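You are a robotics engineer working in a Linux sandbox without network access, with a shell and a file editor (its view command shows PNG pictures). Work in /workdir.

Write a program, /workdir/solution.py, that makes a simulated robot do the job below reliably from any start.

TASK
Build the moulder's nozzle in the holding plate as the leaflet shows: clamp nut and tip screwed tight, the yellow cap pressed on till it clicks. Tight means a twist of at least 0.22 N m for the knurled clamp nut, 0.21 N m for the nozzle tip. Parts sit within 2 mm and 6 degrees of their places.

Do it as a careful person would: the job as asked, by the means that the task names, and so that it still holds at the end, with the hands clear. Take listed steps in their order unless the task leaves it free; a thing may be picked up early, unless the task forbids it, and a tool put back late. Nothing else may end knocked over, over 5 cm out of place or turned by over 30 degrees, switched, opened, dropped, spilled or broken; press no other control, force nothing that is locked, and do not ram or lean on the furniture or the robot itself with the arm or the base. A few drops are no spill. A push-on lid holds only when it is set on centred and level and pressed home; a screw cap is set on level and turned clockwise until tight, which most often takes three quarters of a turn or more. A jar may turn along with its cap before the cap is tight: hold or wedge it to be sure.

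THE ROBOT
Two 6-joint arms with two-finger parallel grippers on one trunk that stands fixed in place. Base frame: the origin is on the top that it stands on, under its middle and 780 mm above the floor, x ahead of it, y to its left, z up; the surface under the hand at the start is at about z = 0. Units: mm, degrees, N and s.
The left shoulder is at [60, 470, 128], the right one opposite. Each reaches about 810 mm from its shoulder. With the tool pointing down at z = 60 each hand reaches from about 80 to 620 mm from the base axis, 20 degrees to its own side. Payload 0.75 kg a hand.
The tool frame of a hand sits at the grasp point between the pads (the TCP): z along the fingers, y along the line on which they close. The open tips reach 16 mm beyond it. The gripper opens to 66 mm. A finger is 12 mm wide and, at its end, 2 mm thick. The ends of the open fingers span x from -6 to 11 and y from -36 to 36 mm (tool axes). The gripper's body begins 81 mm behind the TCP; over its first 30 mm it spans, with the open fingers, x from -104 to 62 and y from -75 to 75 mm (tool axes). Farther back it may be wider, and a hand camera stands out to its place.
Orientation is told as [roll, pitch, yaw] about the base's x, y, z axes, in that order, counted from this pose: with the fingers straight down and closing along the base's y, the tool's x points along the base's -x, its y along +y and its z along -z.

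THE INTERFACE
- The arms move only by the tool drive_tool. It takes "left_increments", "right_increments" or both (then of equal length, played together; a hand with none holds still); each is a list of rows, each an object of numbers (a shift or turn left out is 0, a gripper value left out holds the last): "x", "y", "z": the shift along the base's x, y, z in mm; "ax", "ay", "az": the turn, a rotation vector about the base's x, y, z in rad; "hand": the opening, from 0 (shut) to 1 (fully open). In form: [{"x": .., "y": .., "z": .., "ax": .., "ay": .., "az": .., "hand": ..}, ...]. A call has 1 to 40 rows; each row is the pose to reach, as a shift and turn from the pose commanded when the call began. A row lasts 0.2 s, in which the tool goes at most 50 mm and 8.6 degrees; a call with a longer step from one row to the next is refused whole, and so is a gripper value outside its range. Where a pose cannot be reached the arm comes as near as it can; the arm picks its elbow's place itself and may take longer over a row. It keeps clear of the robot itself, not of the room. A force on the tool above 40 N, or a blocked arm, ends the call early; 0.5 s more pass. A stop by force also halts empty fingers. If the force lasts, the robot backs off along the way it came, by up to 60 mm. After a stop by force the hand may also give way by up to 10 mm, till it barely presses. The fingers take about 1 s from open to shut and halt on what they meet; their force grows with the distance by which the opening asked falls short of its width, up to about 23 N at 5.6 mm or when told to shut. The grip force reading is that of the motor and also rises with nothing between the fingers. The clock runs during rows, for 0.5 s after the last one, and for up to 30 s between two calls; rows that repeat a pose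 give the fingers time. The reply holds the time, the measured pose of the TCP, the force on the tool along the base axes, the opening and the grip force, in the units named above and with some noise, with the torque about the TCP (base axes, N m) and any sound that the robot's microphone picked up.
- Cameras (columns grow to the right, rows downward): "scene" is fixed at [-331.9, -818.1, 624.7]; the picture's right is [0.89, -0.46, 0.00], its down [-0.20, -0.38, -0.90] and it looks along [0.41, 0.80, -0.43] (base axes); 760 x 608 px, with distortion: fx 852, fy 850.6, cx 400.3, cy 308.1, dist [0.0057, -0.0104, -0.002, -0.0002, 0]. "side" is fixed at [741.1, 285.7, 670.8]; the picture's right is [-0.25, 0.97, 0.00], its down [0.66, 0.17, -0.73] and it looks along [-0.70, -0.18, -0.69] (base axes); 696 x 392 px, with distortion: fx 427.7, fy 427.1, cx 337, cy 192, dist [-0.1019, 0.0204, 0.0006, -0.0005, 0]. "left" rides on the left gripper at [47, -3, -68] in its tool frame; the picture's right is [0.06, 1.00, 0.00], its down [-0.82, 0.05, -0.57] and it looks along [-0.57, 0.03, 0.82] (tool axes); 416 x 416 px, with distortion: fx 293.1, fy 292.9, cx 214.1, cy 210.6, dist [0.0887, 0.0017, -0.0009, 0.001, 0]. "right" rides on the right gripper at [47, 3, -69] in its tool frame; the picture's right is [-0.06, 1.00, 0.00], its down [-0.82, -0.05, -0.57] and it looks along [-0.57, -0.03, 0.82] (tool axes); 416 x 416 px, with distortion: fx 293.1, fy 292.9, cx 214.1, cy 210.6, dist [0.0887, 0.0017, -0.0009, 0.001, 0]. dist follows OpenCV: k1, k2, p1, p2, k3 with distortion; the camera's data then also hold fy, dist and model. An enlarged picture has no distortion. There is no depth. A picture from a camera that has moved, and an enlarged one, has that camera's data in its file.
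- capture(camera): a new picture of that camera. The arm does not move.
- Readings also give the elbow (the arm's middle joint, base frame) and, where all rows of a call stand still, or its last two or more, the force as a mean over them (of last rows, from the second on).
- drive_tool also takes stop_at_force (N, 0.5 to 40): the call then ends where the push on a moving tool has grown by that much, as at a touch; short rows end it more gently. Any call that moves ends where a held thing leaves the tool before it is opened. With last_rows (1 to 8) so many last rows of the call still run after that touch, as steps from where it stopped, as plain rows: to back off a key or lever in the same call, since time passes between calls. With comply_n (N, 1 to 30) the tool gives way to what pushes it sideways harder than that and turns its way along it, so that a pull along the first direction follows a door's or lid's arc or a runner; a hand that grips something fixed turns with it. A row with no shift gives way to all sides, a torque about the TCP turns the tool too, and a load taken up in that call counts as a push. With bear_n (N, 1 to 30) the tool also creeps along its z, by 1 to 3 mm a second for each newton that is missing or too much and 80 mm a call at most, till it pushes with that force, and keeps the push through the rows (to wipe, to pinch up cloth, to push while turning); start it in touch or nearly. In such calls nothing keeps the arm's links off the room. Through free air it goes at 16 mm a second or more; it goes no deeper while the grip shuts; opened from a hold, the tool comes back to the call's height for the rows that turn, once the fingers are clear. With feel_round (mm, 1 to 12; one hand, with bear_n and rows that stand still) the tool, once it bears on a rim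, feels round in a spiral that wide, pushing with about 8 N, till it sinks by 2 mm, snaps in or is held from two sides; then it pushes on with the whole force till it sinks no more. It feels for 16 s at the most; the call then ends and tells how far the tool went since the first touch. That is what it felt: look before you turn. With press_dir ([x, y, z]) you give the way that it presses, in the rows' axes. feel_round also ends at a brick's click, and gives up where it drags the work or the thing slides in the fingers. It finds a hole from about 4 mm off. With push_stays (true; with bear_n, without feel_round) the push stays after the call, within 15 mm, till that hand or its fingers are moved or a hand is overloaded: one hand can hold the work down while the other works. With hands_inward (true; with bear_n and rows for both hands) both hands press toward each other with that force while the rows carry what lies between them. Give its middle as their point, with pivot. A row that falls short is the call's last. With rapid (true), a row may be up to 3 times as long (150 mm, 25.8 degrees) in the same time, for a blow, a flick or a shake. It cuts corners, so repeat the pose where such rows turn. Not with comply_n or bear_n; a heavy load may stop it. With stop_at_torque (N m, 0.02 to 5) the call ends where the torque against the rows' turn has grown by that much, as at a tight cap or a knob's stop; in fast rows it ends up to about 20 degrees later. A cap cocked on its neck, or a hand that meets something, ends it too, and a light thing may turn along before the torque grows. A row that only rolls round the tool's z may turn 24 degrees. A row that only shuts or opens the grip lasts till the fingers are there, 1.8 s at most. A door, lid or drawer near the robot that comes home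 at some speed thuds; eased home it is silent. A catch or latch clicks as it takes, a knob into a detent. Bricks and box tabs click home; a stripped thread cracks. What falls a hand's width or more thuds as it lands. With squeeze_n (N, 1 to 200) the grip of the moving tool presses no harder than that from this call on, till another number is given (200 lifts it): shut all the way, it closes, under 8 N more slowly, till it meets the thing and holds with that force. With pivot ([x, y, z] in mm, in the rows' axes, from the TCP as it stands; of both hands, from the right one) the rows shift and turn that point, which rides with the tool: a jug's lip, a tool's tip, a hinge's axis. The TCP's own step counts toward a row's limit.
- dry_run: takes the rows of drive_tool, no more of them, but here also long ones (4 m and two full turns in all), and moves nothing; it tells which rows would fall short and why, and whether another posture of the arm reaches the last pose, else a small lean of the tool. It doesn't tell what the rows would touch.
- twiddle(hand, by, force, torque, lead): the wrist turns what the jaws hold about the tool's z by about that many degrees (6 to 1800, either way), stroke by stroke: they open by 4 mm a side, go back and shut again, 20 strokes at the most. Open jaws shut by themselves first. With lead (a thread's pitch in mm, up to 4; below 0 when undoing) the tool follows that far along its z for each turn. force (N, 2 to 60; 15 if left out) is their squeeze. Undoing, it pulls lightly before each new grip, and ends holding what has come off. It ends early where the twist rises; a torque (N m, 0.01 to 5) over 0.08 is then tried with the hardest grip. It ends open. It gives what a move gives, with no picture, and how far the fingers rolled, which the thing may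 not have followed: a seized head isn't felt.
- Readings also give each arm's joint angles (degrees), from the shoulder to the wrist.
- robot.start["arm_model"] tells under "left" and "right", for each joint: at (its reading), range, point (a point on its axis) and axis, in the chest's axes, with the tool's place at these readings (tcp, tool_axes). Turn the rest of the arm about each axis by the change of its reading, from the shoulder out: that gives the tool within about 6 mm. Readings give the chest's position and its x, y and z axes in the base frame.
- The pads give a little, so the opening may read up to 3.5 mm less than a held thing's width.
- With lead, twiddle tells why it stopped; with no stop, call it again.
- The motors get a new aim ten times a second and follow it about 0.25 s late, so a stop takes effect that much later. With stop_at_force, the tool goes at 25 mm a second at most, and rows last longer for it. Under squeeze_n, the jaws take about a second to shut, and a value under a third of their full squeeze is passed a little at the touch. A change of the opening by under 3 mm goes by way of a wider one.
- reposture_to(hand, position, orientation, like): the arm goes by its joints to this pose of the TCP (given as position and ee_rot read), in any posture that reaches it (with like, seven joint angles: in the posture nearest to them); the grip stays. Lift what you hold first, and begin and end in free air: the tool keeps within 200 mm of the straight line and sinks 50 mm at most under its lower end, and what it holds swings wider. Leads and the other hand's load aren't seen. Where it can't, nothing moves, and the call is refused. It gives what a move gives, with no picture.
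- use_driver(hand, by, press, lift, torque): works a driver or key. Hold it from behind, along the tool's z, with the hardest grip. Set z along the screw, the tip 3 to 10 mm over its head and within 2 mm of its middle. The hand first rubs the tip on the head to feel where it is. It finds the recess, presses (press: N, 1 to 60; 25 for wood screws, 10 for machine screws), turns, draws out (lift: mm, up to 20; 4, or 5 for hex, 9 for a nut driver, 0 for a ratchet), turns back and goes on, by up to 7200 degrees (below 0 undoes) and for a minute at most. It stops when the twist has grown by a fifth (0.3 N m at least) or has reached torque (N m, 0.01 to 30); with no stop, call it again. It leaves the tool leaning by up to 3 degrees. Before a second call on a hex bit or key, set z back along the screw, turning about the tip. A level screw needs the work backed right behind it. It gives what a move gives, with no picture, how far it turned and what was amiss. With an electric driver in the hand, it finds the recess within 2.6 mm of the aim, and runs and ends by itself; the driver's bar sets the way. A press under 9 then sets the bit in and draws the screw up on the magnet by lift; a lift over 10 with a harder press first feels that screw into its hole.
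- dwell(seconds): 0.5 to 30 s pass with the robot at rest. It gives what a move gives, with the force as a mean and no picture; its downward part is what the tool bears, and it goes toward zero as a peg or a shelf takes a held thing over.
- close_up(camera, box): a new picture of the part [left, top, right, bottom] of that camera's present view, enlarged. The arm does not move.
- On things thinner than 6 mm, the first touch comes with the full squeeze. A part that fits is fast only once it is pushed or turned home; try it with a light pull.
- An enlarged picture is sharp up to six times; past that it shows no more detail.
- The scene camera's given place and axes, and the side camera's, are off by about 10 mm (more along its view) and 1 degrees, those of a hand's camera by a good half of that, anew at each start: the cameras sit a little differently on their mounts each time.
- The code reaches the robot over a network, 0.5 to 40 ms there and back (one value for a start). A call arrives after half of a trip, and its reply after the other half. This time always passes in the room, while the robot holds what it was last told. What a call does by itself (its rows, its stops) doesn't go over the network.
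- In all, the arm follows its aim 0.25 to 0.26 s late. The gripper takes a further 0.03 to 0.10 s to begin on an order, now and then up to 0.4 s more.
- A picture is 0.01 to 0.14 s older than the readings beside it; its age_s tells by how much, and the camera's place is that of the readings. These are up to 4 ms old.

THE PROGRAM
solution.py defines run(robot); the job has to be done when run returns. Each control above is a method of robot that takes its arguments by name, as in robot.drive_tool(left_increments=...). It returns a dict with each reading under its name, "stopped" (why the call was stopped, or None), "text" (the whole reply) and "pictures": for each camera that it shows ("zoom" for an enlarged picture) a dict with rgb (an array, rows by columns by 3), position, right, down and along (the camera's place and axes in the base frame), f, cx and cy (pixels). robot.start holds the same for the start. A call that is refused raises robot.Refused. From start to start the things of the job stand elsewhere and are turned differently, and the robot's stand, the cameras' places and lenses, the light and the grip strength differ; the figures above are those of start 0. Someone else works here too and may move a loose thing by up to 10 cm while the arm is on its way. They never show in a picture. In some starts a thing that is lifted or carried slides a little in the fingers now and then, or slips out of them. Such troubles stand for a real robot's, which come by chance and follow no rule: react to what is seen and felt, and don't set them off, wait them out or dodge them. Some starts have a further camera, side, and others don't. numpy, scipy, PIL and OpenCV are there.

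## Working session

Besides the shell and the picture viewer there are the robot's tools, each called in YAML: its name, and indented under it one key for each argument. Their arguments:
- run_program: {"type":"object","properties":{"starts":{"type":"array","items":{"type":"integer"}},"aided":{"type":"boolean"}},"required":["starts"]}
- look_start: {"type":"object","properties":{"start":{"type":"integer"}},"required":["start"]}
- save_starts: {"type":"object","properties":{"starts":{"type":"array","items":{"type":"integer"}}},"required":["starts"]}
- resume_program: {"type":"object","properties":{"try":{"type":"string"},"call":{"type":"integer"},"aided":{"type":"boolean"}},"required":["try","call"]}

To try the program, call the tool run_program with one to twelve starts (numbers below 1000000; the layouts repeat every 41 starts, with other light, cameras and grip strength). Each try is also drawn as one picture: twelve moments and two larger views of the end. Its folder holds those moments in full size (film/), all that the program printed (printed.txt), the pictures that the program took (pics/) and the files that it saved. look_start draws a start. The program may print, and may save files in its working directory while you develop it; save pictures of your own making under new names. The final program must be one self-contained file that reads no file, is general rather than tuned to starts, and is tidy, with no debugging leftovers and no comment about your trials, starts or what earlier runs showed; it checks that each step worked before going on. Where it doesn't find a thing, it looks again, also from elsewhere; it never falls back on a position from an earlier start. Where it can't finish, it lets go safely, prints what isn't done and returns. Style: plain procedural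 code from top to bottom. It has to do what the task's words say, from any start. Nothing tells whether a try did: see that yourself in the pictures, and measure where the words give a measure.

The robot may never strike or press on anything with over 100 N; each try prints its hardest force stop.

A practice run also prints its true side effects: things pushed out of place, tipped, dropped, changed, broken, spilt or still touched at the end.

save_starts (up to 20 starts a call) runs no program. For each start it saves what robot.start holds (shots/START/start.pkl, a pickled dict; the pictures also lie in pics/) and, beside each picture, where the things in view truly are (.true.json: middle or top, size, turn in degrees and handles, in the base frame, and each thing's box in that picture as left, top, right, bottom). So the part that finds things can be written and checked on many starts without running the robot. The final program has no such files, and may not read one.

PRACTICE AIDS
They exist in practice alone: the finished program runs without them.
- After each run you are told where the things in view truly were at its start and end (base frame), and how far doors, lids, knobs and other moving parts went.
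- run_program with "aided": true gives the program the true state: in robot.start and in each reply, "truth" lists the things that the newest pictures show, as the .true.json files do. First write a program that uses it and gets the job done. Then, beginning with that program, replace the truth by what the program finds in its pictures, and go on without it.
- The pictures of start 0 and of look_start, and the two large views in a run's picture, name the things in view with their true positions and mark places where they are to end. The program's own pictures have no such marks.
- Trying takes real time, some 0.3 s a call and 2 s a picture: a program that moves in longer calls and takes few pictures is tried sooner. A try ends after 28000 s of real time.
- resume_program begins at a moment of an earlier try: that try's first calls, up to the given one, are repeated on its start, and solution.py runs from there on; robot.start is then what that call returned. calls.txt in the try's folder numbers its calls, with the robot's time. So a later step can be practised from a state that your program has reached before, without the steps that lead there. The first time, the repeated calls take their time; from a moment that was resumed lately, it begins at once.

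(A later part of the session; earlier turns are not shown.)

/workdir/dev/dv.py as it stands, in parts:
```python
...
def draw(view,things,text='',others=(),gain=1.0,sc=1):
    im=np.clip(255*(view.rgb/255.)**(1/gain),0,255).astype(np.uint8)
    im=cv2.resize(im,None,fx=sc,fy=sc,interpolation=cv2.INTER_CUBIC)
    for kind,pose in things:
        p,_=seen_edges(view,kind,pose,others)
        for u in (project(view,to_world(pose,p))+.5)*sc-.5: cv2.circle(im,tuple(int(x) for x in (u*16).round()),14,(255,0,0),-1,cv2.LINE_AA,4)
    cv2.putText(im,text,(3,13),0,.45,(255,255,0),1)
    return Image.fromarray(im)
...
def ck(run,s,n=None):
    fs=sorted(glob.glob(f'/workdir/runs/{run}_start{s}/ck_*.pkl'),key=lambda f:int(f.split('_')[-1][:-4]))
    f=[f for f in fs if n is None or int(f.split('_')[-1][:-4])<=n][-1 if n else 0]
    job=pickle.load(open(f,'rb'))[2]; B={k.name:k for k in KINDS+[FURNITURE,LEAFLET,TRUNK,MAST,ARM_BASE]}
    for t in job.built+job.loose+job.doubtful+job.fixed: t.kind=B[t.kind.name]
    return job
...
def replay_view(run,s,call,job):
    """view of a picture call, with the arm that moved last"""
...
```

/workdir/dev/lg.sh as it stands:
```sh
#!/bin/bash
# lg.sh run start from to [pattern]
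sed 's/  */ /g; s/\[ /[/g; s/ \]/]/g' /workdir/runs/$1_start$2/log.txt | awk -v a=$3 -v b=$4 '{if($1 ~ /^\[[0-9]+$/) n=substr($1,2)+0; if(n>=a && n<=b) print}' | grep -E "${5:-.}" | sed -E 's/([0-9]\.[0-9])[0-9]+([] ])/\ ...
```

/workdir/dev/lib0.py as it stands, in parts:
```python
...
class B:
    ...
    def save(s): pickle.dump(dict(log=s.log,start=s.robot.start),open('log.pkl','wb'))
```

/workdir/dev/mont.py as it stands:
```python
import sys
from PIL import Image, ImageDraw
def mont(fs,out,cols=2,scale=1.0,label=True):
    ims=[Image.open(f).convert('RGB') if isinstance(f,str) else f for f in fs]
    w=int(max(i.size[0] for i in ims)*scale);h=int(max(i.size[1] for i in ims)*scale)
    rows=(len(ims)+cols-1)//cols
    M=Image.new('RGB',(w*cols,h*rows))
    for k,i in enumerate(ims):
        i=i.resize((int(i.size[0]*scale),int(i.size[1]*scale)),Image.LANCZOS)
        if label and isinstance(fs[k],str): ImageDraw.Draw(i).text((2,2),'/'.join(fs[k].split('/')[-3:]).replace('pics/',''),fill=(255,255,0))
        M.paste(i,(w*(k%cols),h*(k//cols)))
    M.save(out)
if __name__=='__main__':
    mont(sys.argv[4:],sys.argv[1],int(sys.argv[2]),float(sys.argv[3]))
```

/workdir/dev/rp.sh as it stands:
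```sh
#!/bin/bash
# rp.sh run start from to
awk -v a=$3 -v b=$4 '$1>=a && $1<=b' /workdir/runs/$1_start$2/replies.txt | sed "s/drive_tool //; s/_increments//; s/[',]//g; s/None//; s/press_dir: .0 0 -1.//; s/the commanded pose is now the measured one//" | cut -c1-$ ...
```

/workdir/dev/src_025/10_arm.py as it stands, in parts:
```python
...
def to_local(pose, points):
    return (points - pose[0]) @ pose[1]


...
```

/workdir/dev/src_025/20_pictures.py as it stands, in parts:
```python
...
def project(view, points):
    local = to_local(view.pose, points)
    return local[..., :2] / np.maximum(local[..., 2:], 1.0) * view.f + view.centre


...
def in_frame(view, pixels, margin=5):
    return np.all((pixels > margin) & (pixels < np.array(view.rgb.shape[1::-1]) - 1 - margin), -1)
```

```bash
cd /workdir && dev/lg.sh 025 49 306 358 . 170; dev/rp.sh 025 49 312 358 200
```

```text
[306 550s] depth 24.34 0.0 
[312 559s] nozzle l [0.3 0.7 0.5 0.3] [-0.53 0.03 0.2] 0.04
[312 559s] seat 0.54 [0.32 1.5 2.4] -0.0
[318 567s] nozzle l [0.5 0.5 0.5] [-0.29 1.64 2.2] 2.26
[321 572s] came down [-0.22 -0.4 0.11]
[322 574s] stroke 43.7 [-0.21 0.1 -1.8]
[323 581s] rolled True 239.87 0.04 43.7 [-0.3 0.0 -2.0]
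[328 590s] stroke 45.4 [0.49 0.92 -3.7]
[329 597s] rolled True 239.9 0.04 45.5 [-1.31 0.4 -5.4]
[333 605s] stroke 45.3 [0.09 -0.11 -4.1]
[334 614s] rolled True 239.73 0.09 43.7 [0.2 0.7 -7.7]
[338 622s] stroke 45.4 [0.18 0. -4.91]
[339 629s] rolled True 239.66 0.01 45.3 [-0.6 0.1 -7.1]
[343 637s] stroke 44.8 [-0.19 0.39 -4.7]
[344 644s] rolled True 239.78 0.06 43.4 [-1.1 -0.1 -5.1]
[350 655s] stroke 45.5 [0.6 1.11 -3.47]
[351 663s] rolled True 239.61 0.07 45.3 [-1.2 0.0 -5.3]
[356 672s] stroke 45.3 [-0. 0.19 -1.37]
[357 675s] rolled False 35.75 -0.06 43.6 [-0.2 -0.2 -1.6]
313 560.8 {left: 2} ([334.4 33.1 168.9] [-13.6 -14.0 -109.4] [1.5 -1.3 -0.6] [-0.05 0.02 0.02] 62.0)  []
314 563.1 {left: 9} ([312.0 0.9 165.7] [-3.9 -1.2 -88.7] [-5.2 10.3 -3.8] [-0.03 0.09 -0.03] 62.0)  []
316 565.8 {left: 9 rapid: True} ([312.8 0.6 162.9] [2.7 2.4 61.4] [-0.2 1.1 0.1] [-0.08 -0.01 -0.03] 62.0)  []
317 566.7 {left: 2} ([312.7 0.6 163.0] [2.7 2.4 61.5] [-1.5 3.2 -2.1] [-0.15 -0.08 0.01] 62.0)  []
319 568.7 {left: 5} ([313.8 3.7 142.5] [2.6 3.0 62.3] [8.0 -15.1 2.8] [0.26 0.06 -0.01] 62.0)  []
320 570.3 {left: 5} ([313.4 2.2 144.7] [2.2 3.6 62.0] [5.4 -8.7 2.9] [0.26 0.08 -0.02] 62.0)  []
321 571.8 {left: 5} ([313.4 2.3 141.4] [2.3 3.6 62.0] [4.8 -8.5 3.2] [0.27 0.02 -0.01] 62.0)  []
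322 574.1 {left: 2 squeeze_n: 10} ([313.4 2.8 137.5] [2.7 3.4 62.1] [-6.7 11.0 0.2] [-0.15 -0.02 0.04] 43.7)  []
323 580.9 {left: 31 stop_at_torque: 0.13} ([313.3 2.7 136.3] [1.8 -4.0 -177.9] [-0.5 1.4 0.3] [0.09 -0.07 0.04] 43.7)  []
324 582.0 {left: 2 squeeze_n: 200} ([313.5 2.2 135.1] [2.0 -3.9 -177.9] [4.8 -8.4 3.2] [0.24 0.04 -0.02] 61.4)  []
325 585.3 {left: 14 rapid: True} ([313.2 3.2 137.0] [2.6 3.7 61.7] [-3.3 5.3 -2.9] [-0.05 -0.14 -0.05] 61.4)  []
326 586.9 {left: 5} ([314.0 2.9 144.0] [2.3 3.7 61.6] [3.8 -6.7 3.4] [0.18 0.16 -0.01] 61.4)  []
327 588.4 {left: 5} ([314.0 3.1 142.8] [2.4 3.7 61.6] [3.3 -5.3 2.8] [0.17 0.14 -0.01] 61.4)  []
328 590.5 {left: 2 squeeze_n: 10} ([314.1 3.6 134.6] [3.1 3.2 61.7] [-5.2 8.2 -1.2] [-0.12 -0.02 0.04] 45.4)  []
329 597.2 {left: 31 stop_at_torque: 0.13} ([312.3 3.1 132.0] [2.0 -4.4 -178.3] [-2.2 3.4 0.6] [0.01 -0.11 0.04] 45.5)  []
330 598.4 {left: 2 squeeze_n: 200} ([312.2 1.9 125.2] [2.4 -4.7 -178.3] [5.4 -9.8 2.2] [0.27 0.04 -0.01] 62.2)  []
331 601.7 {left: 14 rapid: True} ([312.0 2.9 129.8] [2.8 3.9 61.2] [-2.4 5.8 -0.1] [0.0 -0.06 0.01] 62.2)  []
332 603.2 {left: 5} ([314.4 2.4 141.0] [2.3 3.5 61.2] [3.1 -4.4 2.2] [0.17 0.15 0.01] 62.2)  []
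333 605.4 {left: 2 squeeze_n: 10} ([313.7 2.6 133.1] [3.1 3.1 61.2] [2.7 -4.3 7.3] [0.23 0.16 -0.04] 45.3)  []
334 613.7 {left: 31 stop_at_torque: 0.13} ([313.9 3.4 128.6] [2.0 -4.2 -178.3] [-5.0 7.3 0.3] [-0.29 -0.17 0.09] 43.7)  []
335 614.8 {left: 2 squeeze_n: 200} ([312.6 2.7 121.3] [2.4 -4.5 -178.3] [4.9 -8.9 1.4] [0.24 0.06 -0.03] 61.4)  []
336 618.2 {left: 14 rapid: True} ([312.4 3.5 127.6] [2.7 3.8 61.2] [-3.8 6.2 -1.4] [0.05 -0.03 0.02] 61.4)  []
337 619.7 {left: 5} ([313.5 3.1 139.2] [2.6 3.5 60.9] [3.0 -3.7 3.1] [0.18 0.16 -0.06] 61.4)  []
338 621.8 {left: 2 squeeze_n: 10} ([313.8 2.7 131.4] [3.2 3.2 61.0] [3.5 -5.9 6.2] [0.22 0.12 -0.03] 45.4)  []
339 628.6 {left: 31 stop_at_torque: 0.13} ([313.0 2.8 128.2] [1.9 -4.2 -178.7] [-5.7 10.4 -0.2] [-0.25 -0.21 0.01] 45.3)  []
340 629.7 {left: 2 squeeze_n: 200} ([312.5 2.0 120.1] [2.3 -4.6 -178.7] [5.8 -9.7 1.6] [0.28 0.08 -0.03] 62.2)  []
341 633.0 {left: 14 rapid: True} ([311.8 1.9 127.3] [2.6 3.7 60.8] [1.0 -1.7 2.3] [0.24 0.03 -0.01] 62.2)  []
342 634.6 {left: 5} ([313.0 2.3 138.7] [2.5 3.5 60.4] [2.2 -4.9 2.4] [0.29 0.05 0.01] 62.2)  []
343 636.8 {left: 2 squeeze_n: 10} ([313.4 3.1 130.5] [3.1 3.0 60.4] [-5.7 9.8 -0.4] [-0.16 -0.22 0.0] 44.8)  []
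344 643.5 {left: 31 stop_at_torque: 0.13} ([312.5 2.5 129.2] [2.0 -4.1 -179.3] [-0.9 -0.4 2.1] [-0.08 -0.16 0.06] 43.4)  []
345 644.6 {left: 2 squeeze_n: 200} ([312.2 1.6 121.9] [2.5 -4.4 -179.4] [4.9 -9.3 2.2] [0.29 0.06 -0.01] 61.4)  []
346 648.2 {left: 14 rapid: True} ([312.0 2.5 128.5] [2.7 3.6 60.8] [-3.0 4.9 -0.4] [0.04 0.02 -0.02] 61.4)  []
347 649.7 {left: 5} ([313.1 1.6 140.7] [2.4 3.8 60.6] [1.1 -2.7 3.2] [0.16 0.14 -0.01] 61.4)  []
348 651.2 {left: 5} ([313.1 3.0 134.9] [2.8 3.5 60.8] [3.1 -6.7 3.1] [0.2 0.15 -0.03] 61.4)  []
349 652.8 {left: 5} ([314.1 2.7 140.5] [2.5 3.7 60.8] [2.1 -3.5 2.8] [0.2 0.1 0.0] 61.4)  []
350 654.7 {left: 2 squeeze_n: 10} ([314.2 3.8 130.8] [3.2 3.0 60.9] [3.0 -3.4 4.1] [0.19 0.1 -0.04] 45.5)  []
351 662.6 {left: 31 stop_at_torque: 0.13} ([312.4 2.7 128.2] [2.0 -4.8 -178.7] [-2.2 2.9 1.5] [0.1 -0.11 0.07] 45.3)  []
352 663.8 {left: 2 squeeze_n: 200} ([312.8 2.3 121.0] [2.5 -5.1 -178.8] [5.0 -8.6 1.8] [0.25 0.02 -0.02] 61.2)  []
353 667.1 {left: 14 rapid: True} ([312.7 3.5 126.4] [2.9 3.8 60.9] [-4.4 7.6 -0.9] [-0.03 -0.11 0.02] 61.2)  []
354 668.6 {left: 5} ([315.0 3.3 134.9] [2.5 3.3 60.7] [-0.9 1.1 -0.7] [-0.01 0.04 0.0] 61.2)  []
355 670.1 {left: 5} ([314.5 3.1 137.7] [2.5 3.3 60.7] [4.3 -3.8 3.0] [0.21 0.14 -0.01] 61.2)  []
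356 672.4 {left: 2 squeeze_n: 10} ([313.6 2.9 131.9] [3.0 3.1 60.7] [-4.9 7.9 0.4] [-0.1 -0.13 0.01] 45.3)  []
357 674.9 {left: 31 stop_at_torque: 0.13} ([313.3 2.5 131.5] [0.6 3.9 24.7] [-3.4 5.9 -2.8] [-0.27 -0.13 -0.06] 43.6) stopped in row 6 (left hand): the torque grew by the amount asked;  [stopped in ro
358 675.8 {left: 2 squeeze_n: 200} ([313.3 2.6 131.5] [0.7 3.9 25.0] [-6.2 10.5 -6.3] [-0.39 -0.23 -0.01] 43.0)  []
```

```bash
cd /workdir && for r in 024 025; do for d in runs/${r}_start*; do s=${d##*start}; echo -n "$r $s: "; dev/lg.sh $r $s 0 3000 "CHECKPOINT (kn|cop)|rolled|stroke" 170 | awk '/CHECKPOINT kn/{p=1} /CHECKPOINT cop/{p=0} p&&/stroke/{gsub(/]/,"");printf "%s>",$NF} p&&/rolled/{gsub(/]/,"");printf "%s ",$NF}' | cut -c1-120; echo; done; done | grep .
```

```text
024 11: -2.7>1.2 1.9>4.1 1.5>5.0 2.0>5.0 6.4>8.7 0.4>4.78 4.7>4.8 3.1>4.4 1.0>4.9 -0.98>-0.4 0.89>1.3 -1.4>-1.1 -2.1>-1.4 -3.4>-
024 12: 
024 13: -3.7>-3.8 1.41>2.4 3.23>4.5 2.6>5.4 0.9>2.2 0.4>4.4 1.9>2.5 5.27>5.0 3.9>4.0 
024 15: -0.3>1.3 -1.3>3.5 0.2>2.8 0.8>3.7 1.0>3. 0.6>5.2 0.9>1.0 3.7>3.7 -1.38>-1.6 -0.1>-0.1 4.63>4.9 11.7>13.5 1.28>1.0 4.0>4.
024 18: 
024 2: 0.8>4.5 3.2>5.7 0.8>4.8 2.1>5.0 2.7>6.9 1.93>4.2 5.4>5.79 
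024 21: -0.2>1.4 -0.6>2.6 2.4>4.2 3.9>5.3 2.0>4.4 4.7>6.4 3.4>3.3 
024 28: -2.0>-0.8 3.0>3.8 4.5>5.6 -0.3>2.3 -1.6>-0.0 2.9>5.2 2.61>3.2 
024 30: -8.3>-4.3 -4.3>-5.7 -3.3>-3.6 2.6>5. 3.5>6.0 0.2>3.7 0.8>2.3 4.7>4.6 3.3>3.2 2.3>2.0 5.2>5.7 5.0>5.1 5.7>6.1 -2.4>-1.9 4
024 4: -0.4>2.7 2.4>2.0 0.6>4.9 1.5>5.2 2.0>6.7 3.1>6.3 3.3>5.1 3.0>3.2 -2.5>-2.6 3.3>2.5 2.2>1.1 3.8>5.3 3.2>0.1 -0.2>-0.0 -4.
024 7: -0.1>2.5 0.5>3.2 1.66>4.6 0.9>4.8 4.7>6.5 2.9>7.0 2.46>3.0 4.1>4.0 
024 8: -1.6>1.3 0.1>1.7 0.0>1.8 -0.7>2.0 3.89>5.7 8.4>10.5 1.8>1.4 0.4>0.6 1.58>2.6 6.0>9.5 2.4>4.1 0.8>4.4 -0.6>2.8 1.7>1.7 2.
025 10: -1.3>-1.4 -1.2>-1.7 -5.6>-5.6 -3.5>-4.0 -4.0>-3.4 -3.5>-4.1 0.1>-4.1 1.7>2.3 
025 26: 0.2>0.8 3.2>3.1 3.2>3.3 3.61>3.6 3.4>3.7 3.7>4.0 4.2>4.0 3.9>3.4 4.5>4. 
025 31: 3.3>3.1 0.34>0.5 1.0>0.9 4.22>3.9 4.74>3.8 1.6>2.5 1.6>1.5 
025 32: 1.7>2.3 3.23>2.3 1.27>0.2 2.6>2.0 1.8>0.8 4.2>3.0 3.5>3.1 
025 34: -0.6>-0.2 -0.75>-0.9 -1.67>-3.5 -0.59>-0.4 0.66>-1.8 -0.0>0.0 5.3>4.3 3.4>3.3 
025 38: 
025 45: 1.8>1.9 1.22>0.7 -0.3>-0.3 0.7>3.0 3.7>5.5 -3.1>0.5 4.6>3.8 
025 49: -1.8>-2.0 -3.7>-5.4 -4.1>-7.7 -4.91>-7.1 -4.7>-5.1 -3.47>-5.3 -1.37>-1.6 4.3>4.8 0.3>-0.9 
025 53: -0.8>-2.5 1.4>2.2 9.4>9.3 -1.2>1.2 1.7>4.1 2.88>4.0 6.3>6.2 
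025 56: -0.2>1.1 0.6>2.9 3.6>4.6 2.6>4.2 3.1>6.2 2.65>3.0 3.9>3.1 
025 59: 2.0>1.9 1.5>1.5 2.0>1.9 2.1>2.0 2.41>2.5 1.6>1.5 2.6>2.5 
025 9: -5.2>-6.3 -4.7>-6.0 -3.59>-3.5 -2.8>-4.9 -1.8>-2.7 -0.4>-4.6 -4.7>-4.8 5.69>5.3 
```

```bash
cd /workdir; dev/rp.sh 025 9 320 360 170
```

```text
## 23 Dec 03:00: run 023 (12 starts) 9/11 built; one start was lost ("simulator could not run") and the call blocked for 28000 s (7h47)! A batch begun after 05:10 that hangs runs past the deadline -> lock in a final-form solution.py first.
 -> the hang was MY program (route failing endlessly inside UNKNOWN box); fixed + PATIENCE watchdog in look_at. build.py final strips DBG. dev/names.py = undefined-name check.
320 560.5 {left: 2} ([287.1 -0.7 140.7] [-3.3 0.8 -61.1] [5.8 -12.0 1.7] [0.21 0.0 -0.01] 59.7)  []
321 562.5 {left: 7} ([287.6 -1.4 186.7] [-3.1 1.2 -61.3] [-6.6 12.8 -4.4] [-0.16 -0.04 -0.02] 59.7)  []
322 565.6 {left: 12} ([322.1 34.3 189.2] [-46.2 -2.5 -57.4] [0.4 -0.3 2.4] [0.03 0.13 -0.09] 59.7)  []
323 566.5 {left: 2} ([322.3 33.9 188.0] [-46.1 -2.6 -57.4] [5.8 -3.9 1.0] [0.09 -0.03 -0.06] 65.7)  []
325 568.0 {right: 2} ([264.4 -476.5 256.4] [-3.5 -0.7 0.2] [1.0 1.5 1.6] [-0.05 0.2 0.0] 61.7)  []
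326 571.8 {left: 16} ([296.9 498.6 250.2] [-2.8 -0.5 0.7] [5.1 1.5 3.7] [-0.08 0.14 -0.02] 65.7)  []
327 575.8 {right: 17} ([283.3 5.8 172.8] [-2.3 -3.9 29.3] [-5.9 -13.2 -4.6] [-0.02 0.08 0.01] 61.7)  []
329 578.1 {right: 9 rapid: True} ([283.1 7.8 168.5] [-0.1 5.0 178.6] [3.9 7.9 3.0] [-0.17 0.1 -0.02] 61.7)  []
330 579.0 {right: 2} ([283.0 7.7 168.4] [-0.1 5.0 178.9] [3.7 7.6 3.5] [-0.18 0.1 0.0] 61.7)  []
332 581.2 {right: 6} ([281.9 4.9 142.0] [0.0 4.6 179.2] [7.2 16.0 1.8] [-0.24 0.04 -0.04] 61.7)  []
333 582.8 {right: 5} ([282.1 5.4 147.2] [-0.2 4.7 179.2] [2.1 5.9 3.9] [-0.22 0.04 -0.03] 61.7)  []
334 584.3 {right: 5} ([282.9 6.6 146.8] [-0.5 4.8 179.3] [1.5 2.9 3.1] [-0.25 0.06 0.03] 61.7)  []
335 585.8 {right: 5} ([282.6 5.6 142.5] [-0.2 4.7 179.4] [2.6 4.3 3.3] [-0.21 0.02 0.0] 61.7)  []
336 588.0 {right: 2 squeeze_n: 10} ([281.9 5.6 135.5] [0.4 4.4 179.5] [2.2 6.4 4.2] [-0.15 0.16 -0.04] 46.0)  []
337 595.1 {right: 31 stop_at_torque: 0.13} ([282.8 5.0 133.6] [4.7 -2.6 -60.4] [-1.3 -4.0 -0.1] [0.18 0.12 0.11] 45.6)  []
338 596.2 {right: 2 squeeze_n: 200} ([284.4 5.6 130.3] [5.4 -2.9 -60.5] [4.0 8.2 3.2] [-0.15 0.15 -0.02] 61.3)  []
339 599.6 {right: 14 rapid: True} ([283.9 3.2 133.4] [0.0 5.2 179.0] [-5.0 -11.3 -1.7] [0.12 0.03 -0.02] 61.3)  []
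340 601.2 {right: 5} ([282.7 6.2 144.7] [-0.1 4.4 178.8] [1.3 1.8 3.9] [-0.24 -0.01 -0.04] 61.3)  []
341 602.7 {right: 5} ([282.6 5.9 140.2] [0.2 4.3 178.9] [1.5 5.2 3.3] [-0.27 0.04 0.01] 61.3)  []
342 604.8 {right: 2 squeeze_n: 10} ([281.9 5.7 134.9] [0.8 4.1 179.0] [-0.3 1.3 3.8] [-0.1 0.14 0.01] 43.8)  []
343 612.0 {right: 31 stop_at_torque: 0.13} ([283.1 5.4 132.8] [4.2 -2.5 -60.9] [-1.6 -2.1 0.7] [0.29 -0.06 0.06] 43.8)  []
344 613.1 {right: 2 squeeze_n: 200} ([284.0 5.7 129.9] [5.0 -2.5 -61.0] [3.1 9.1 5.2] [-0.14 0.06 -0.03] 61.2)  []
345 616.4 {right: 14 rapid: True} ([287.2 3.3 131.8] [0.1 4.8 178.2] [-1.8 -7.0 -1.2] [0.1 0.0 -0.05] 61.5)  []
346 617.9 {right: 5} ([285.6 5.4 141.7] [0.1 4.6 177.7] [1.7 3.0 4.7] [-0.21 0.0 0.01] 61.3)  []
347 619.5 {right: 5} ([284.3 4.7 140.3] [0.4 4.5 177.7] [2.7 5.5 3.5] [-0.26 0.05 -0.01] 61.3)  []
348 621.0 {right: 5} ([281.8 6.5 141.8] [0.2 4.6 177.9] [2.4 5.4 3.7] [-0.23 0.02 -0.03] 61.3)  []
349 623.1 {right: 2 squeeze_n: 10} ([280.4 6.4 135.0] [1.0 3.9 177.9] [-1.9 -5.9 -0.1] [-0.12 -0.04 0.05] 46.0)  []
350 630.2 {right: 31 stop_at_torque: 0.13} ([282.7 3.4 134.3] [4.2 -3.1 -61.7] [-4.6 -10.8 0.0] [0.26 -0.12 0.06] 46.0)  []
351 631.4 {right: 2 squeeze_n: 200} ([282.9 3.1 130.4] [4.4 -3.5 -61.7] [1.3 2.4 0.1] [0.03 0.08 -0.04] 61.5)  []
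352 634.7 {right: 14 rapid: True} ([280.2 2.9 129.5] [0.8 4.6 178.2] [-0.6 -0.9 -0.9] [-0.07 0.04 -0.02] 61.5)  []
353 636.2 {right: 5} ([280.8 5.8 139.8] [-0.1 4.6 178.3] [2.4 5.3 3.7] [-0.22 0.03 -0.02] 61.5)  []
354 637.8 {right: 5} ([281.2 6.7 142.9] [-0.3 4.5 178.3] [-1.4 -1.6 0.5] [0.12 -0.1 0.01] 61.5)  []
355 639.3 {right: 5} ([282.9 5.6 139.4] [0.0 4.2 178.1] [1.5 2.7 2.2] [-0.08 0.01 -0.03] 61.5)  []
356 641.6 {right: 2 squeeze_n: 10} ([282.6 5.2 134.7] [0.7 3.8 178.3] [-3.9 -7.3 -0.3] [0.07 -0.2 -0.01] 44.9)  []
357 649.1 {right: 31 stop_at_torque: 0.13} ([282.6 5.7 131.8] [4.0 -2.4 -61.3] [-4.4 -10.2 1.0] [0.33 -0.15 0.06] 43.7)  []
358 650.3 {right: 2 squeeze_n: 200} ([284.4 5.9 128.2] [4.6 -2.6 -61.2] [3.7 10.1 2.3] [-0.19 0.13 -0.02] 61.5)  []
359 653.6 {right: 14 rapid: True} ([284.8 3.5 132.2] [0.3 4.5 178.2] [-5.9 -13.6 -3.4] [0.22 0.0 0.03] 61.5)  []
360 655.1 {right: 5} ([285.5 4.5 141.7] [0.0 4.7 177.9] [1.8 5.8 3.1] [-0.26 0.04 -0.02] 61.5)  []
```

```bash
cd /workdir && dev/lg.sh 025 38 0 45 . 150; dev/lg.sh 025 38 150 410 . 150;  dev/rp.sh 025 38 352 385 170
```

```text
[30 25s] calibrated 726 0.36
[39 54s] 
 mixing element 0.32 [229. -77. 7.] 88 
 nozzle tip 0.14 [175. -257. 14.] 99 
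 mixing element 0.13 [433. -112. 23.] 91 16
[40 86s] CHECKPOINT nozzle body
[42 88s] nozzle r [0.7] [-1.31 -0.17 -0.4] -0.47
[42 88s] WANT nozzle body [171.12 -251.05 0.] 0.0 0.35
[42 88s] grip right lean 0.0 0.0 room 9.0 0.23 0.12
[45 94s] pick 0.44 [-2.97 -0.1 0.8]
[150 266s] CHECKPOINT mixing element
[150 266s] WANT mixing element [160.72 -122.3 0.] 0.0 0.4
[150 266s] grip right lean 9.0 -0.16 room 9.0 0.57 0.04
[153 271s] pick 0.79 [-0.73 -0.3 -1.2]
[155 275s] grip miss [1.08 0.33 0.4]
[158 278s] load 0.81 k0 [-1.38 0.1 0.6] [-0.2 -0.1 -0.1] 14.9
[160 284s] load 0.84 k0 [0.14 -0.0 -0.1] [0.1 0.0 1.2] 14.9
[161 284s] nozzle r [0.5] [1.03 1.21 0.3] -0.15
[164 289s] settled [-0.65 0.08 2.3] 0.18
[165 291s] down 10.77 [-0.05 1.0 -3.5] 0.62
[166 292s] depth 7.58 0.0 
[171 301s] nozzle r [0.7] [-0.33 -1.22 -0.3] -0.55
[171 301s] seat 0.45 [0.13 -0.1 0.] -0.0
[172 302s] CHECKPOINT mixing element
[177 318s] inspect mixing element 0.37 [228.98 -77.2 7.9] 95.77
[177 318s] NO VIEW [408.98 -314.95 10.] 0
[200 366s] NO VIEW [268.99 -315.55 10.] 0
[219 431s] inspect mixing element 0.35 [229.22 -77.1 8.5] 97.27
[219 431s] NO VIEW [388.79 -311.99 10.] 0
[242 480s] NO VIEW [248.8 -312.59 10.] 0
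[260 539s] inspect mixing element 0.36 [229.46 -77.2 8.2] 94.79
[260 539s] NO VIEW [419.12 -104.73 7.9] 0
[262 543s] inspect mixing element 0.35 [423.52 -107.2 9.1] 61.73
[266 552s] inspect mixing element 0.05 [172.24 -193.9 4.3] 30.05
[266 552s] NO VIEW [405.34 -323.88 10.] 0
[288 589s] NO VIEW [265.34 -324.48 10.] 0
[306 648s] inspect mixing element 0.35 [229.22 -76.8 7.6] 97.17
[310 657s] inspect mixing element -0.09 [172.3 -195.36 -1.9] 39.74
[355 766s] inspect mixing element 0.4 [229.32 -77.34 8.6] 82.3
[355 766s] WANT mixing element [228.86 -86.25 7.4] 82.3 0.4
[355 766s] grip right lean 54.0 -0.81 room 9.0 3.6 0.52
[359 778s] pick 0.45 [-1.48 -3.1 -2.4]
[364 788s] grip miss [3.62 1.03 -2.6]
[364 788s] opening 33.9
[366 790s] SETBACK the fingers didn't get hold of it
[371 806s] inspect mixing element 0.53 [229.62 -76.3 7.3] 89.24
[371 806s] WANT mixing element [229.97 -67.33 7.2] 89.2 0.53
[371 806s] grip right lean 45.0 0.71 room 9.0 3.48 0.43
[374 817s] pick 0.80 [-0.6 0.09 -1.5]
[375 819s] grip miss [-0.82 0.46 -1.0]
[378 822s] load 0.83 k0 [-0.02 0.0 -0.4] [-1.8 0.0 1.7] 14.8
[380 828s] load 0.84 k0 [-0.29 0.1 0.2] [-1.2 -0.0 0.5] 14.8
[381 828s] nozzle r [0.3] [-1.95 2.21 -0.0] -0.55
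[381 828s] SETBACK the nozzle isn't where it was
[381 828s] set down [112. -106. 0.] 0.0
[384 840s] load 0.92 k0 [0. -0.01 -0.1] [-0.7 0.1 0.8] 14.8
[394 857s] inspect mixing element 0.67 [112.8 -104.95 7.6] 1.21
[394 857s] WANT mixing element [112.8 -104.95 0.] 0.0 0.67
[394 857s] grip right lean 9.0 -0.16 room 9.0 0.48 0.01
[397 862s] pick 0.79 [-0.58 0.3 -1.8]
[398 864s] grip miss [0.7 0.9 -0.67]
[401 867s] load 0.86 k0 [-0.28 -0.2 0.3] [-0.4 -0.2 -6.5] 14.5
[403 870s] load 0.82 k0 [-0.04 0.1 0.1] [-0.5 0.0 -0.4] 14.5
[404 870s] nozzle r [0.2] [9.19 -2.32 0.5] -0.55
[404 870s] SETBACK the nozzle isn't where it was
[406 872s] load 0.82 k0 [0.02 -0.0 -0.0] [-0.5 -0.0 -3.8] 14.5
[407 872s] nozzle r [0.1] [5.6 -10.03 0.63] -0.55
[407 872s] SETBACK the nozzle isn't where it was
[407 872s] set down [124. 110. 0.] 0.0
[409 875s] load 0.85 k0 [0.01 0.0 0.0] [-0.7 0.0 -4.9] 14.5
353 762.1 {right: 17} ([262.7 -475.6 249.4] [-1.8 0.0 -2.3] [1.3 0.6 -3.6] [0.05 -0.2 0.01] 65.6)  []
354 766.5 {left: 19} ([215.7 5.9 131.8] [-32.9 -2.9 -19.5] [-1.6 2.7 1.8] [0.2 0.04 -0.16] 65.5)  []
356 769.0 {right: 2} ([262.9 -475.8 250.6] [-1.8 -0.2 -2.3] [0.2 0.5 0.9] [0.03 -0.01 0.0] 33.5)  []
357 773.4 {left: 19} ([302.3 504.7 249.9] [2.6 -0.3 -1.7] [6.4 1.0 3.0] [-0.06 -0.14 0.02] 65.5)  []
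358 778.4 {right: 22} ([225.6 -117.5 40.0] [-0.6 42.8 -92.9] [1.9 0.1 2.4] [0.04 0.15 0.23] 33.5)  []
360 780.7 {right: 8} ([227.1 -90.9 14.6] [-0.2 44.2 -92.3] [-3.1 -7.8 12.8] [-0.12 0.07 -0.01] 33.5)  []
361 782.5 {right: 6} ([225.9 -92.3 14.4] [-0.2 44.3 -91.9] [-5.0 -10.8 17.7] [-0.07 0.25 0.05] 34.0)  []
362 784.2 {right: 6} ([225.8 -91.4 14.4] [-0.4 44.3 -92.2] [-5.8 -11.4 21.2] [0.05 0.39 0.15] 33.9)  []
363 786.0 {right: 6} ([226.2 -91.3 14.3] [0.0 44.8 -91.8] [-6.5 -12.6 23.6] [0.11 0.47 0.08] 33.9)  []
364 787.7 {right: 6} ([226.0 -93.4 14.1] [-0.3 45.1 -92.5] [-7.0 -13.2 28.6] [-0.07 0.42 0.08] 33.9)  []
365 788.7 {right: 2} ([225.7 -92.9 14.3] [0.3 45.2 -91.7] [1.8 0.6 4.4] [0.0 0.09 0.13] 33.8)  []
366 790.0 {right: 4} ([222.1 -123.6 28.8] [0.0 42.1 -91.1] [4.5 5.7 -4.0] [-0.08 -0.13 -0.17] 33.8)  []
367 796.2 {right: 27} ([243.0 -121.4 67.6] [27.6 -23.2 52.7] [0.8 0.6 3.5] [-0.1 0.14 0.19] 33.8)  []
368 797.5 {right: 2} ([242.8 -121.8 67.2] [27.5 -23.0 52.7] [-0.7 -0.7 1.0] [0.03 0.02 -0.07] 65.5)  []
370 806.4 {right: 39} ([210.3 -12.9 73.4] [44.5 9.9 -135.0] [-0.2 -11.9 0.7] [-0.18 -0.11 -0.1] 65.5)  []
372 808.9 {right: 2} ([211.0 -11.4 72.6] [44.1 10.2 -135.1] [-0.4 4.0 -1.1] [-0.19 0.07 -0.12] 33.7)  []
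373 816.7 {right: 36} ([229.3 -110.3 38.9] [0.7 -43.1 87.0] [4.2 6.2 -4.2] [0.07 0.08 0.14] 33.7)  []
375 818.8 {right: 7} ([225.8 -85.2 16.1] [-0.2 -43.3 88.1] [-2.2 -5.2 2.9] [0.1 0.12 0.17] 33.7)  []
376 820.2 {right: 2 squeeze_n: 200} ([225.7 -85.3 16.0] [-0.1 -43.3 88.1] [0.1 0.4 -0.1] [-0.09 -0.11 -0.15] 14.8)  []
377 821.8 {right: 5} ([226.8 -96.3 41.2] [-0.3 -43.6 88.0] [2.4 6.8 -4.8] [-0.05 -0.14 -0.21] 14.8)  []
379 828.3 {right: 29} ([252.5 13.8 190.3] [-2.3 46.5 165.4] [-1.0 -12.0 -2.2] [-0.19 -0.03 -0.17] 14.8)  []
382 837.6 {right: 40} ([110.8 -116.5 53.6] [15.6 34.6 4.4] [1.3 0.9 3.0] [-0.13 0.06 0.18] 14.8)  []
383 839.9 {right: 9} ([122.5 -116.9 35.0] [-2.8 43.8 -40.0] [0.7 0.6 2.8] [-0.04 0.12 0.2] 14.8)  []
385 841.4 {right: 4} ([120.9 -113.8 24.9] [-2.4 43.8 -38.7] [-1.8 -4.4 3.1] [-0.09 0.12 0.22] 14.8)  []
```

```bash
cd /workdir/dev && cat > q5.py <<'E'
from dv import *
job=ck('025',38,172); print(job.nozzle[0])
calls=[int(l.split()[0]) for l in open('/workdir/runs/025_start38/calls.txt') if l.split()[-1] in('capture','close_up')]
ims=[]
for c in calls:
    if 170<c<=404:
        v=replay_view('025',38,c,job)
        p=job.nozzle[0]+Z*20
        if in_frame(v,project(v,p),30) and to_local(v.pose,p)[2]>0: ims.append((c,v))
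print([c for c,v in ims])
sel=[ims[i] for i in np.linspace(0,len(ims)-1,12).astype(int)]
for k,(c,v) in enumerate(sel): draw(v,[(t.kind,t.pose) for t in job.built[:2]],str(c),gain=1.3).save(f'/tmp/m{k:02d}.png')
E
rm -f /tmp/m??.png; python3 q5.py && python3 mont.py a.png 4 .7 /tmp/m??.png
```

```text
[261.52   8.01  19.45]
[171, 185, 195, 197, 206, 208, 224, 226, 235, 237, 240, 248, 253, 283, 286, 296, 299, 316, 319, 329, 331, 378, 380, 381, 404]
```

View /workdir/dev/a.png

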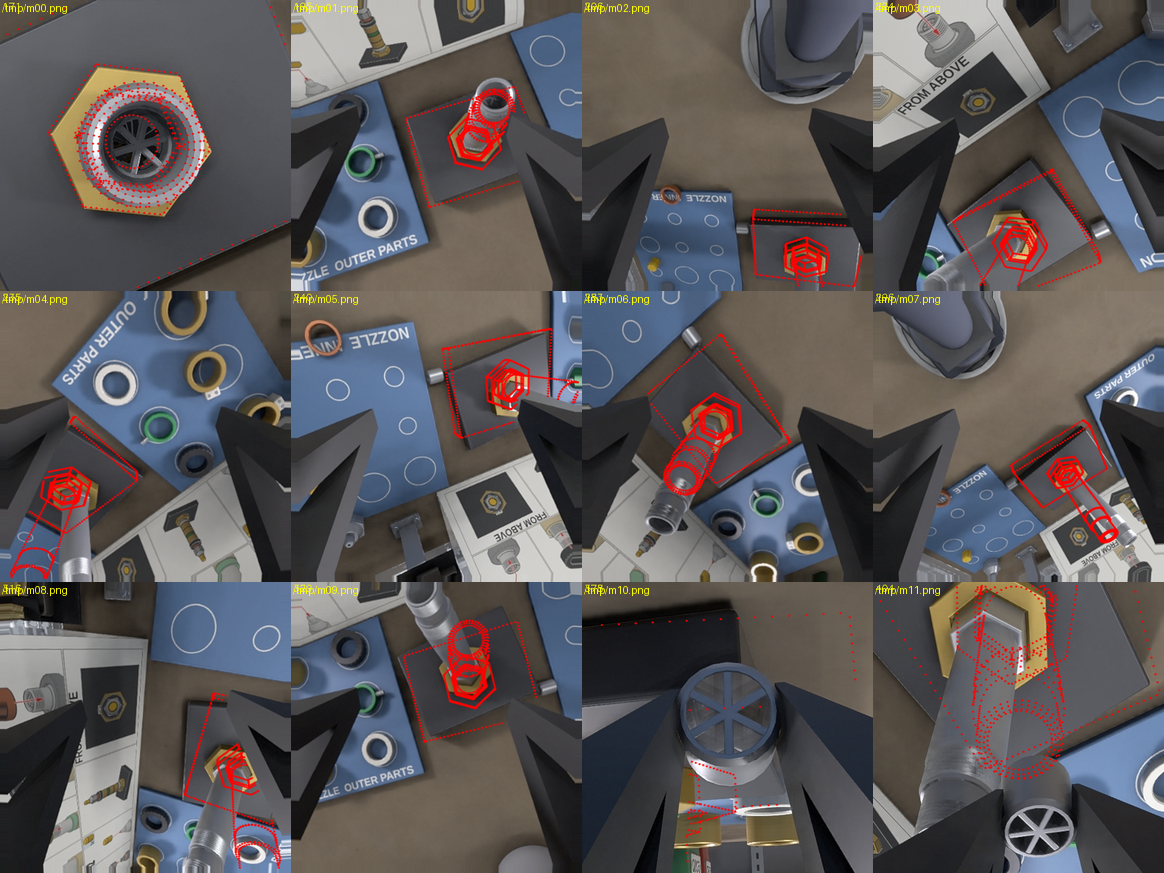

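```bash
cd /workdir && dev/rp.sh 025 38 169 226 150; cd dev; cat >> q5.py <<'E'
for k,(c,v) in enumerate([x for x in ims if x[0] in (185,195,197,206,208,224)]): draw(v,[(t.kind,t.pose) for t in job.built[:2]],str(c),gain=1.3).save(f'/tmp/n{k:02d}.png')
E
python3 q5.py >/dev/null; python3 mont.py a.png 3 1 /tmp/n??.png
```

```text
169 299.5 {right: 18} ([274.9 3.6 178.2] [2.2 24.0 -24.3] [-0.1 0.9 1.8] [-0.19 0.12 0.09] 29.5)  []
170 301.1 {right: 2} ([275.1 4.1 177.5] [2.3 24.0 -24.3] [3.7 5.8 1.8] [-0.16 0.15 0.06] 65.6)  []
172 302.4 dwell {seconds: 0.5}  []
173 307.4 {right: 21} ([233.9 -102.8 49.7] [15.1 -24.0 70.5] [0.9 0.3 4.2] [-0.17 0.12 0.16] 65.6)  []
175 311.7 {right: 17} ([259.5 -476.2 245.6] [-1.9 0.2 -2.5] [1.3 0.8 -4.5] [0.06 -0.25 0.02] 65.6)  []
176 317.6 {left: 26} ([197.3 -32.2 82.7] [37.2 0.0 -130.4] [-0.2 0.0 4.3] [0.17 0.01 0.19] 65.5)  []
178 324.0 {left: 23} ([302.4 505.1 250.7] [2.4 -0.6 -1.7] [5.6 0.3 2.2] [0.09 -0.2 0.0] 65.5)  []
179 328.0 {right: 17} ([419.3 -184.8 202.7] [1.0 32.1 -100.1] [-6.6 -3.7 -1.1] [-0.2 0.13 0.15] 65.6)  []
181 331.0 {right: 11} ([406.5 -61.8 160.7] [0.6 13.1 -66.2] [-9.7 -9.6 -4.0] [0.22 -0.07 -0.05] 65.6)  []
183 335.0 {right: 16} ([264.0 -473.6 250.2] [-1.6 -0.3 -2.5] [5.7 0.9 1.7] [0.06 -0.23 0.0] 65.6)  []
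184 339.2 {left: 18} ([389.2 86.5 168.8] [13.7 12.9 -110.5] [-3.3 5.6 -0.3] [0.12 0.18 0.09] 65.5)  []
186 341.8 {left: 9} ([384.6 145.8 193.3] [-1.7 36.7 -152.0] [4.9 -9.2 0.5] [0.03 0.12 0.03] 65.5)  []
188 346.2 {left: 18} ([376.3 292.9 162.7] [5.6 13.3 -40.6] [7.9 -4.7 -0.3] [0.0 -0.14 -0.04] 65.5)  []
190 348.5 {left: 7} ([207.0 242.8 171.3] [25.3 15.1 -60.9] [2.1 -7.4 0.7] [0.02 0.14 0.01] 65.5)  []
192 352.3 {left: 15} ([228.9 148.9 170.3] [4.5 26.4 -154.7] [-1.3 4.8 0.5] [0.13 0.14 0.11] 65.5)  []
194 355.1 {left: 10} ([240.8 38.5 191.7] [-10.0 45.3 148.5] [-0.1 6.0 -0.8] [0.13 0.06 0.19] 65.5)  []
196 357.1 {left: 6} ([271.4 -76.9 176.4] [-1.9 38.4 166.5] [-2.6 11.5 -3.6] [-0.19 -0.09 -0.11] 65.5)  []
198 363.7 {left: 29} ([303.8 502.4 253.1] [2.2 -0.1 -2.0] [5.6 1.4 2.7] [0.0 -0.23 -0.05] 65.5)  []
199 366.3 {right: 10} ([260.5 -232.1 157.7] [7.3 3.0 39.1] [-3.0 -3.7 -1.3] [-0.14 0.18 0.03] 65.6)  []
201 369.5 {right: 11} ([80.7 -320.4 161.7] [-10.2 26.2 65.7] [2.3 5.1 1.7] [-0.21 -0.05 0.0] 65.6)  []
203 372.5 {right: 11} ([108.3 -179.3 166.5] [5.1 30.0 132.8] [0.7 -8.2 -1.7] [-0.07 0.06 -0.07] 65.6)  []
205 378.2 {right: 24} ([41.8 -35.5 157.8] [-11.0 9.7 -7.8] [-0.3 -9.2 -2.3] [-0.23 -0.08 0.07] 65.6)  []
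207 381.4 {right: 12} ([48.4 91.1 162.8] [7.1 12.2 -49.1] [0.5 -12.9 -1.7] [-0.25 0.08 0.04] 65.6)  []
209 383.2 {right: 5} ([42.3 144.2 163.4] [23.4 15.8 -47.5] [0.6 -13.1 -3.3] [-0.25 0.09 -0.01] 65.6)  []
211 389.4 {right: 27} ([263.2 -473.7 249.4] [-1.7 -0.2 -2.4] [6.0 -0.1 2.4] [-0.08 -0.26 -0.02] 65.6)  []
212 392.6 {left: 13} ([124.9 302.2 163.1] [2.8 38.7 56.6] [3.8 -1.0 2.1] [0.13 0.13 -0.2] 65.5)  []
214 416.7 {left: 13} ([303.9 503.0 250.5] [2.8 0.3 -2.1] [-3.8 0.0 -4.3] [-0.04 -0.17 0.0] 65.5)  []
215 420.6 {right: 17} ([236.7 -102.5 50.2] [11.5 -24.9 79.9] [0.6 0.4 3.3] [-0.06 0.19 0.07] 65.6)  []
217 425.2 {right: 18} ([261.5 -475.8 251.2] [-2.3 -0.1 -2.0] [0.5 1.2 -3.6] [0.06 -0.22 0.03] 65.6)  []
218 431.1 {left: 26} ([179.5 -40.1 89.9] [39.3 3.8 -138.0] [0.2 -0.4 3.8] [0.16 -0.01 0.16] 65.5)  []
220 437.4 {left: 23} ([306.7 503.0 250.1] [2.3 0.4 -2.1] [5.8 0.7 2.6] [0.04 -0.18 -0.02] 65.5)  []
221 444.2 {right: 31} ([396.9 -162.7 172.9] [12.1 12.2 -179.5] [-6.2 -6.6 -1.5] [-0.15 0.17 -0.1] 65.6)  []
223 446.8 {right: 9} ([343.4 -84.8 164.8] [-15.8 32.7 141.9] [3.6 9.9 1.1] [-0.2 0.14 -0.17] 65.6)  []
225 449.4 {right: 9} ([309.0 36.5 171.1] [4.2 47.7 -163.9] [-2.4 -9.8 -0.6] [-0.06 0.09 -0.12] 65.6)  []
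```

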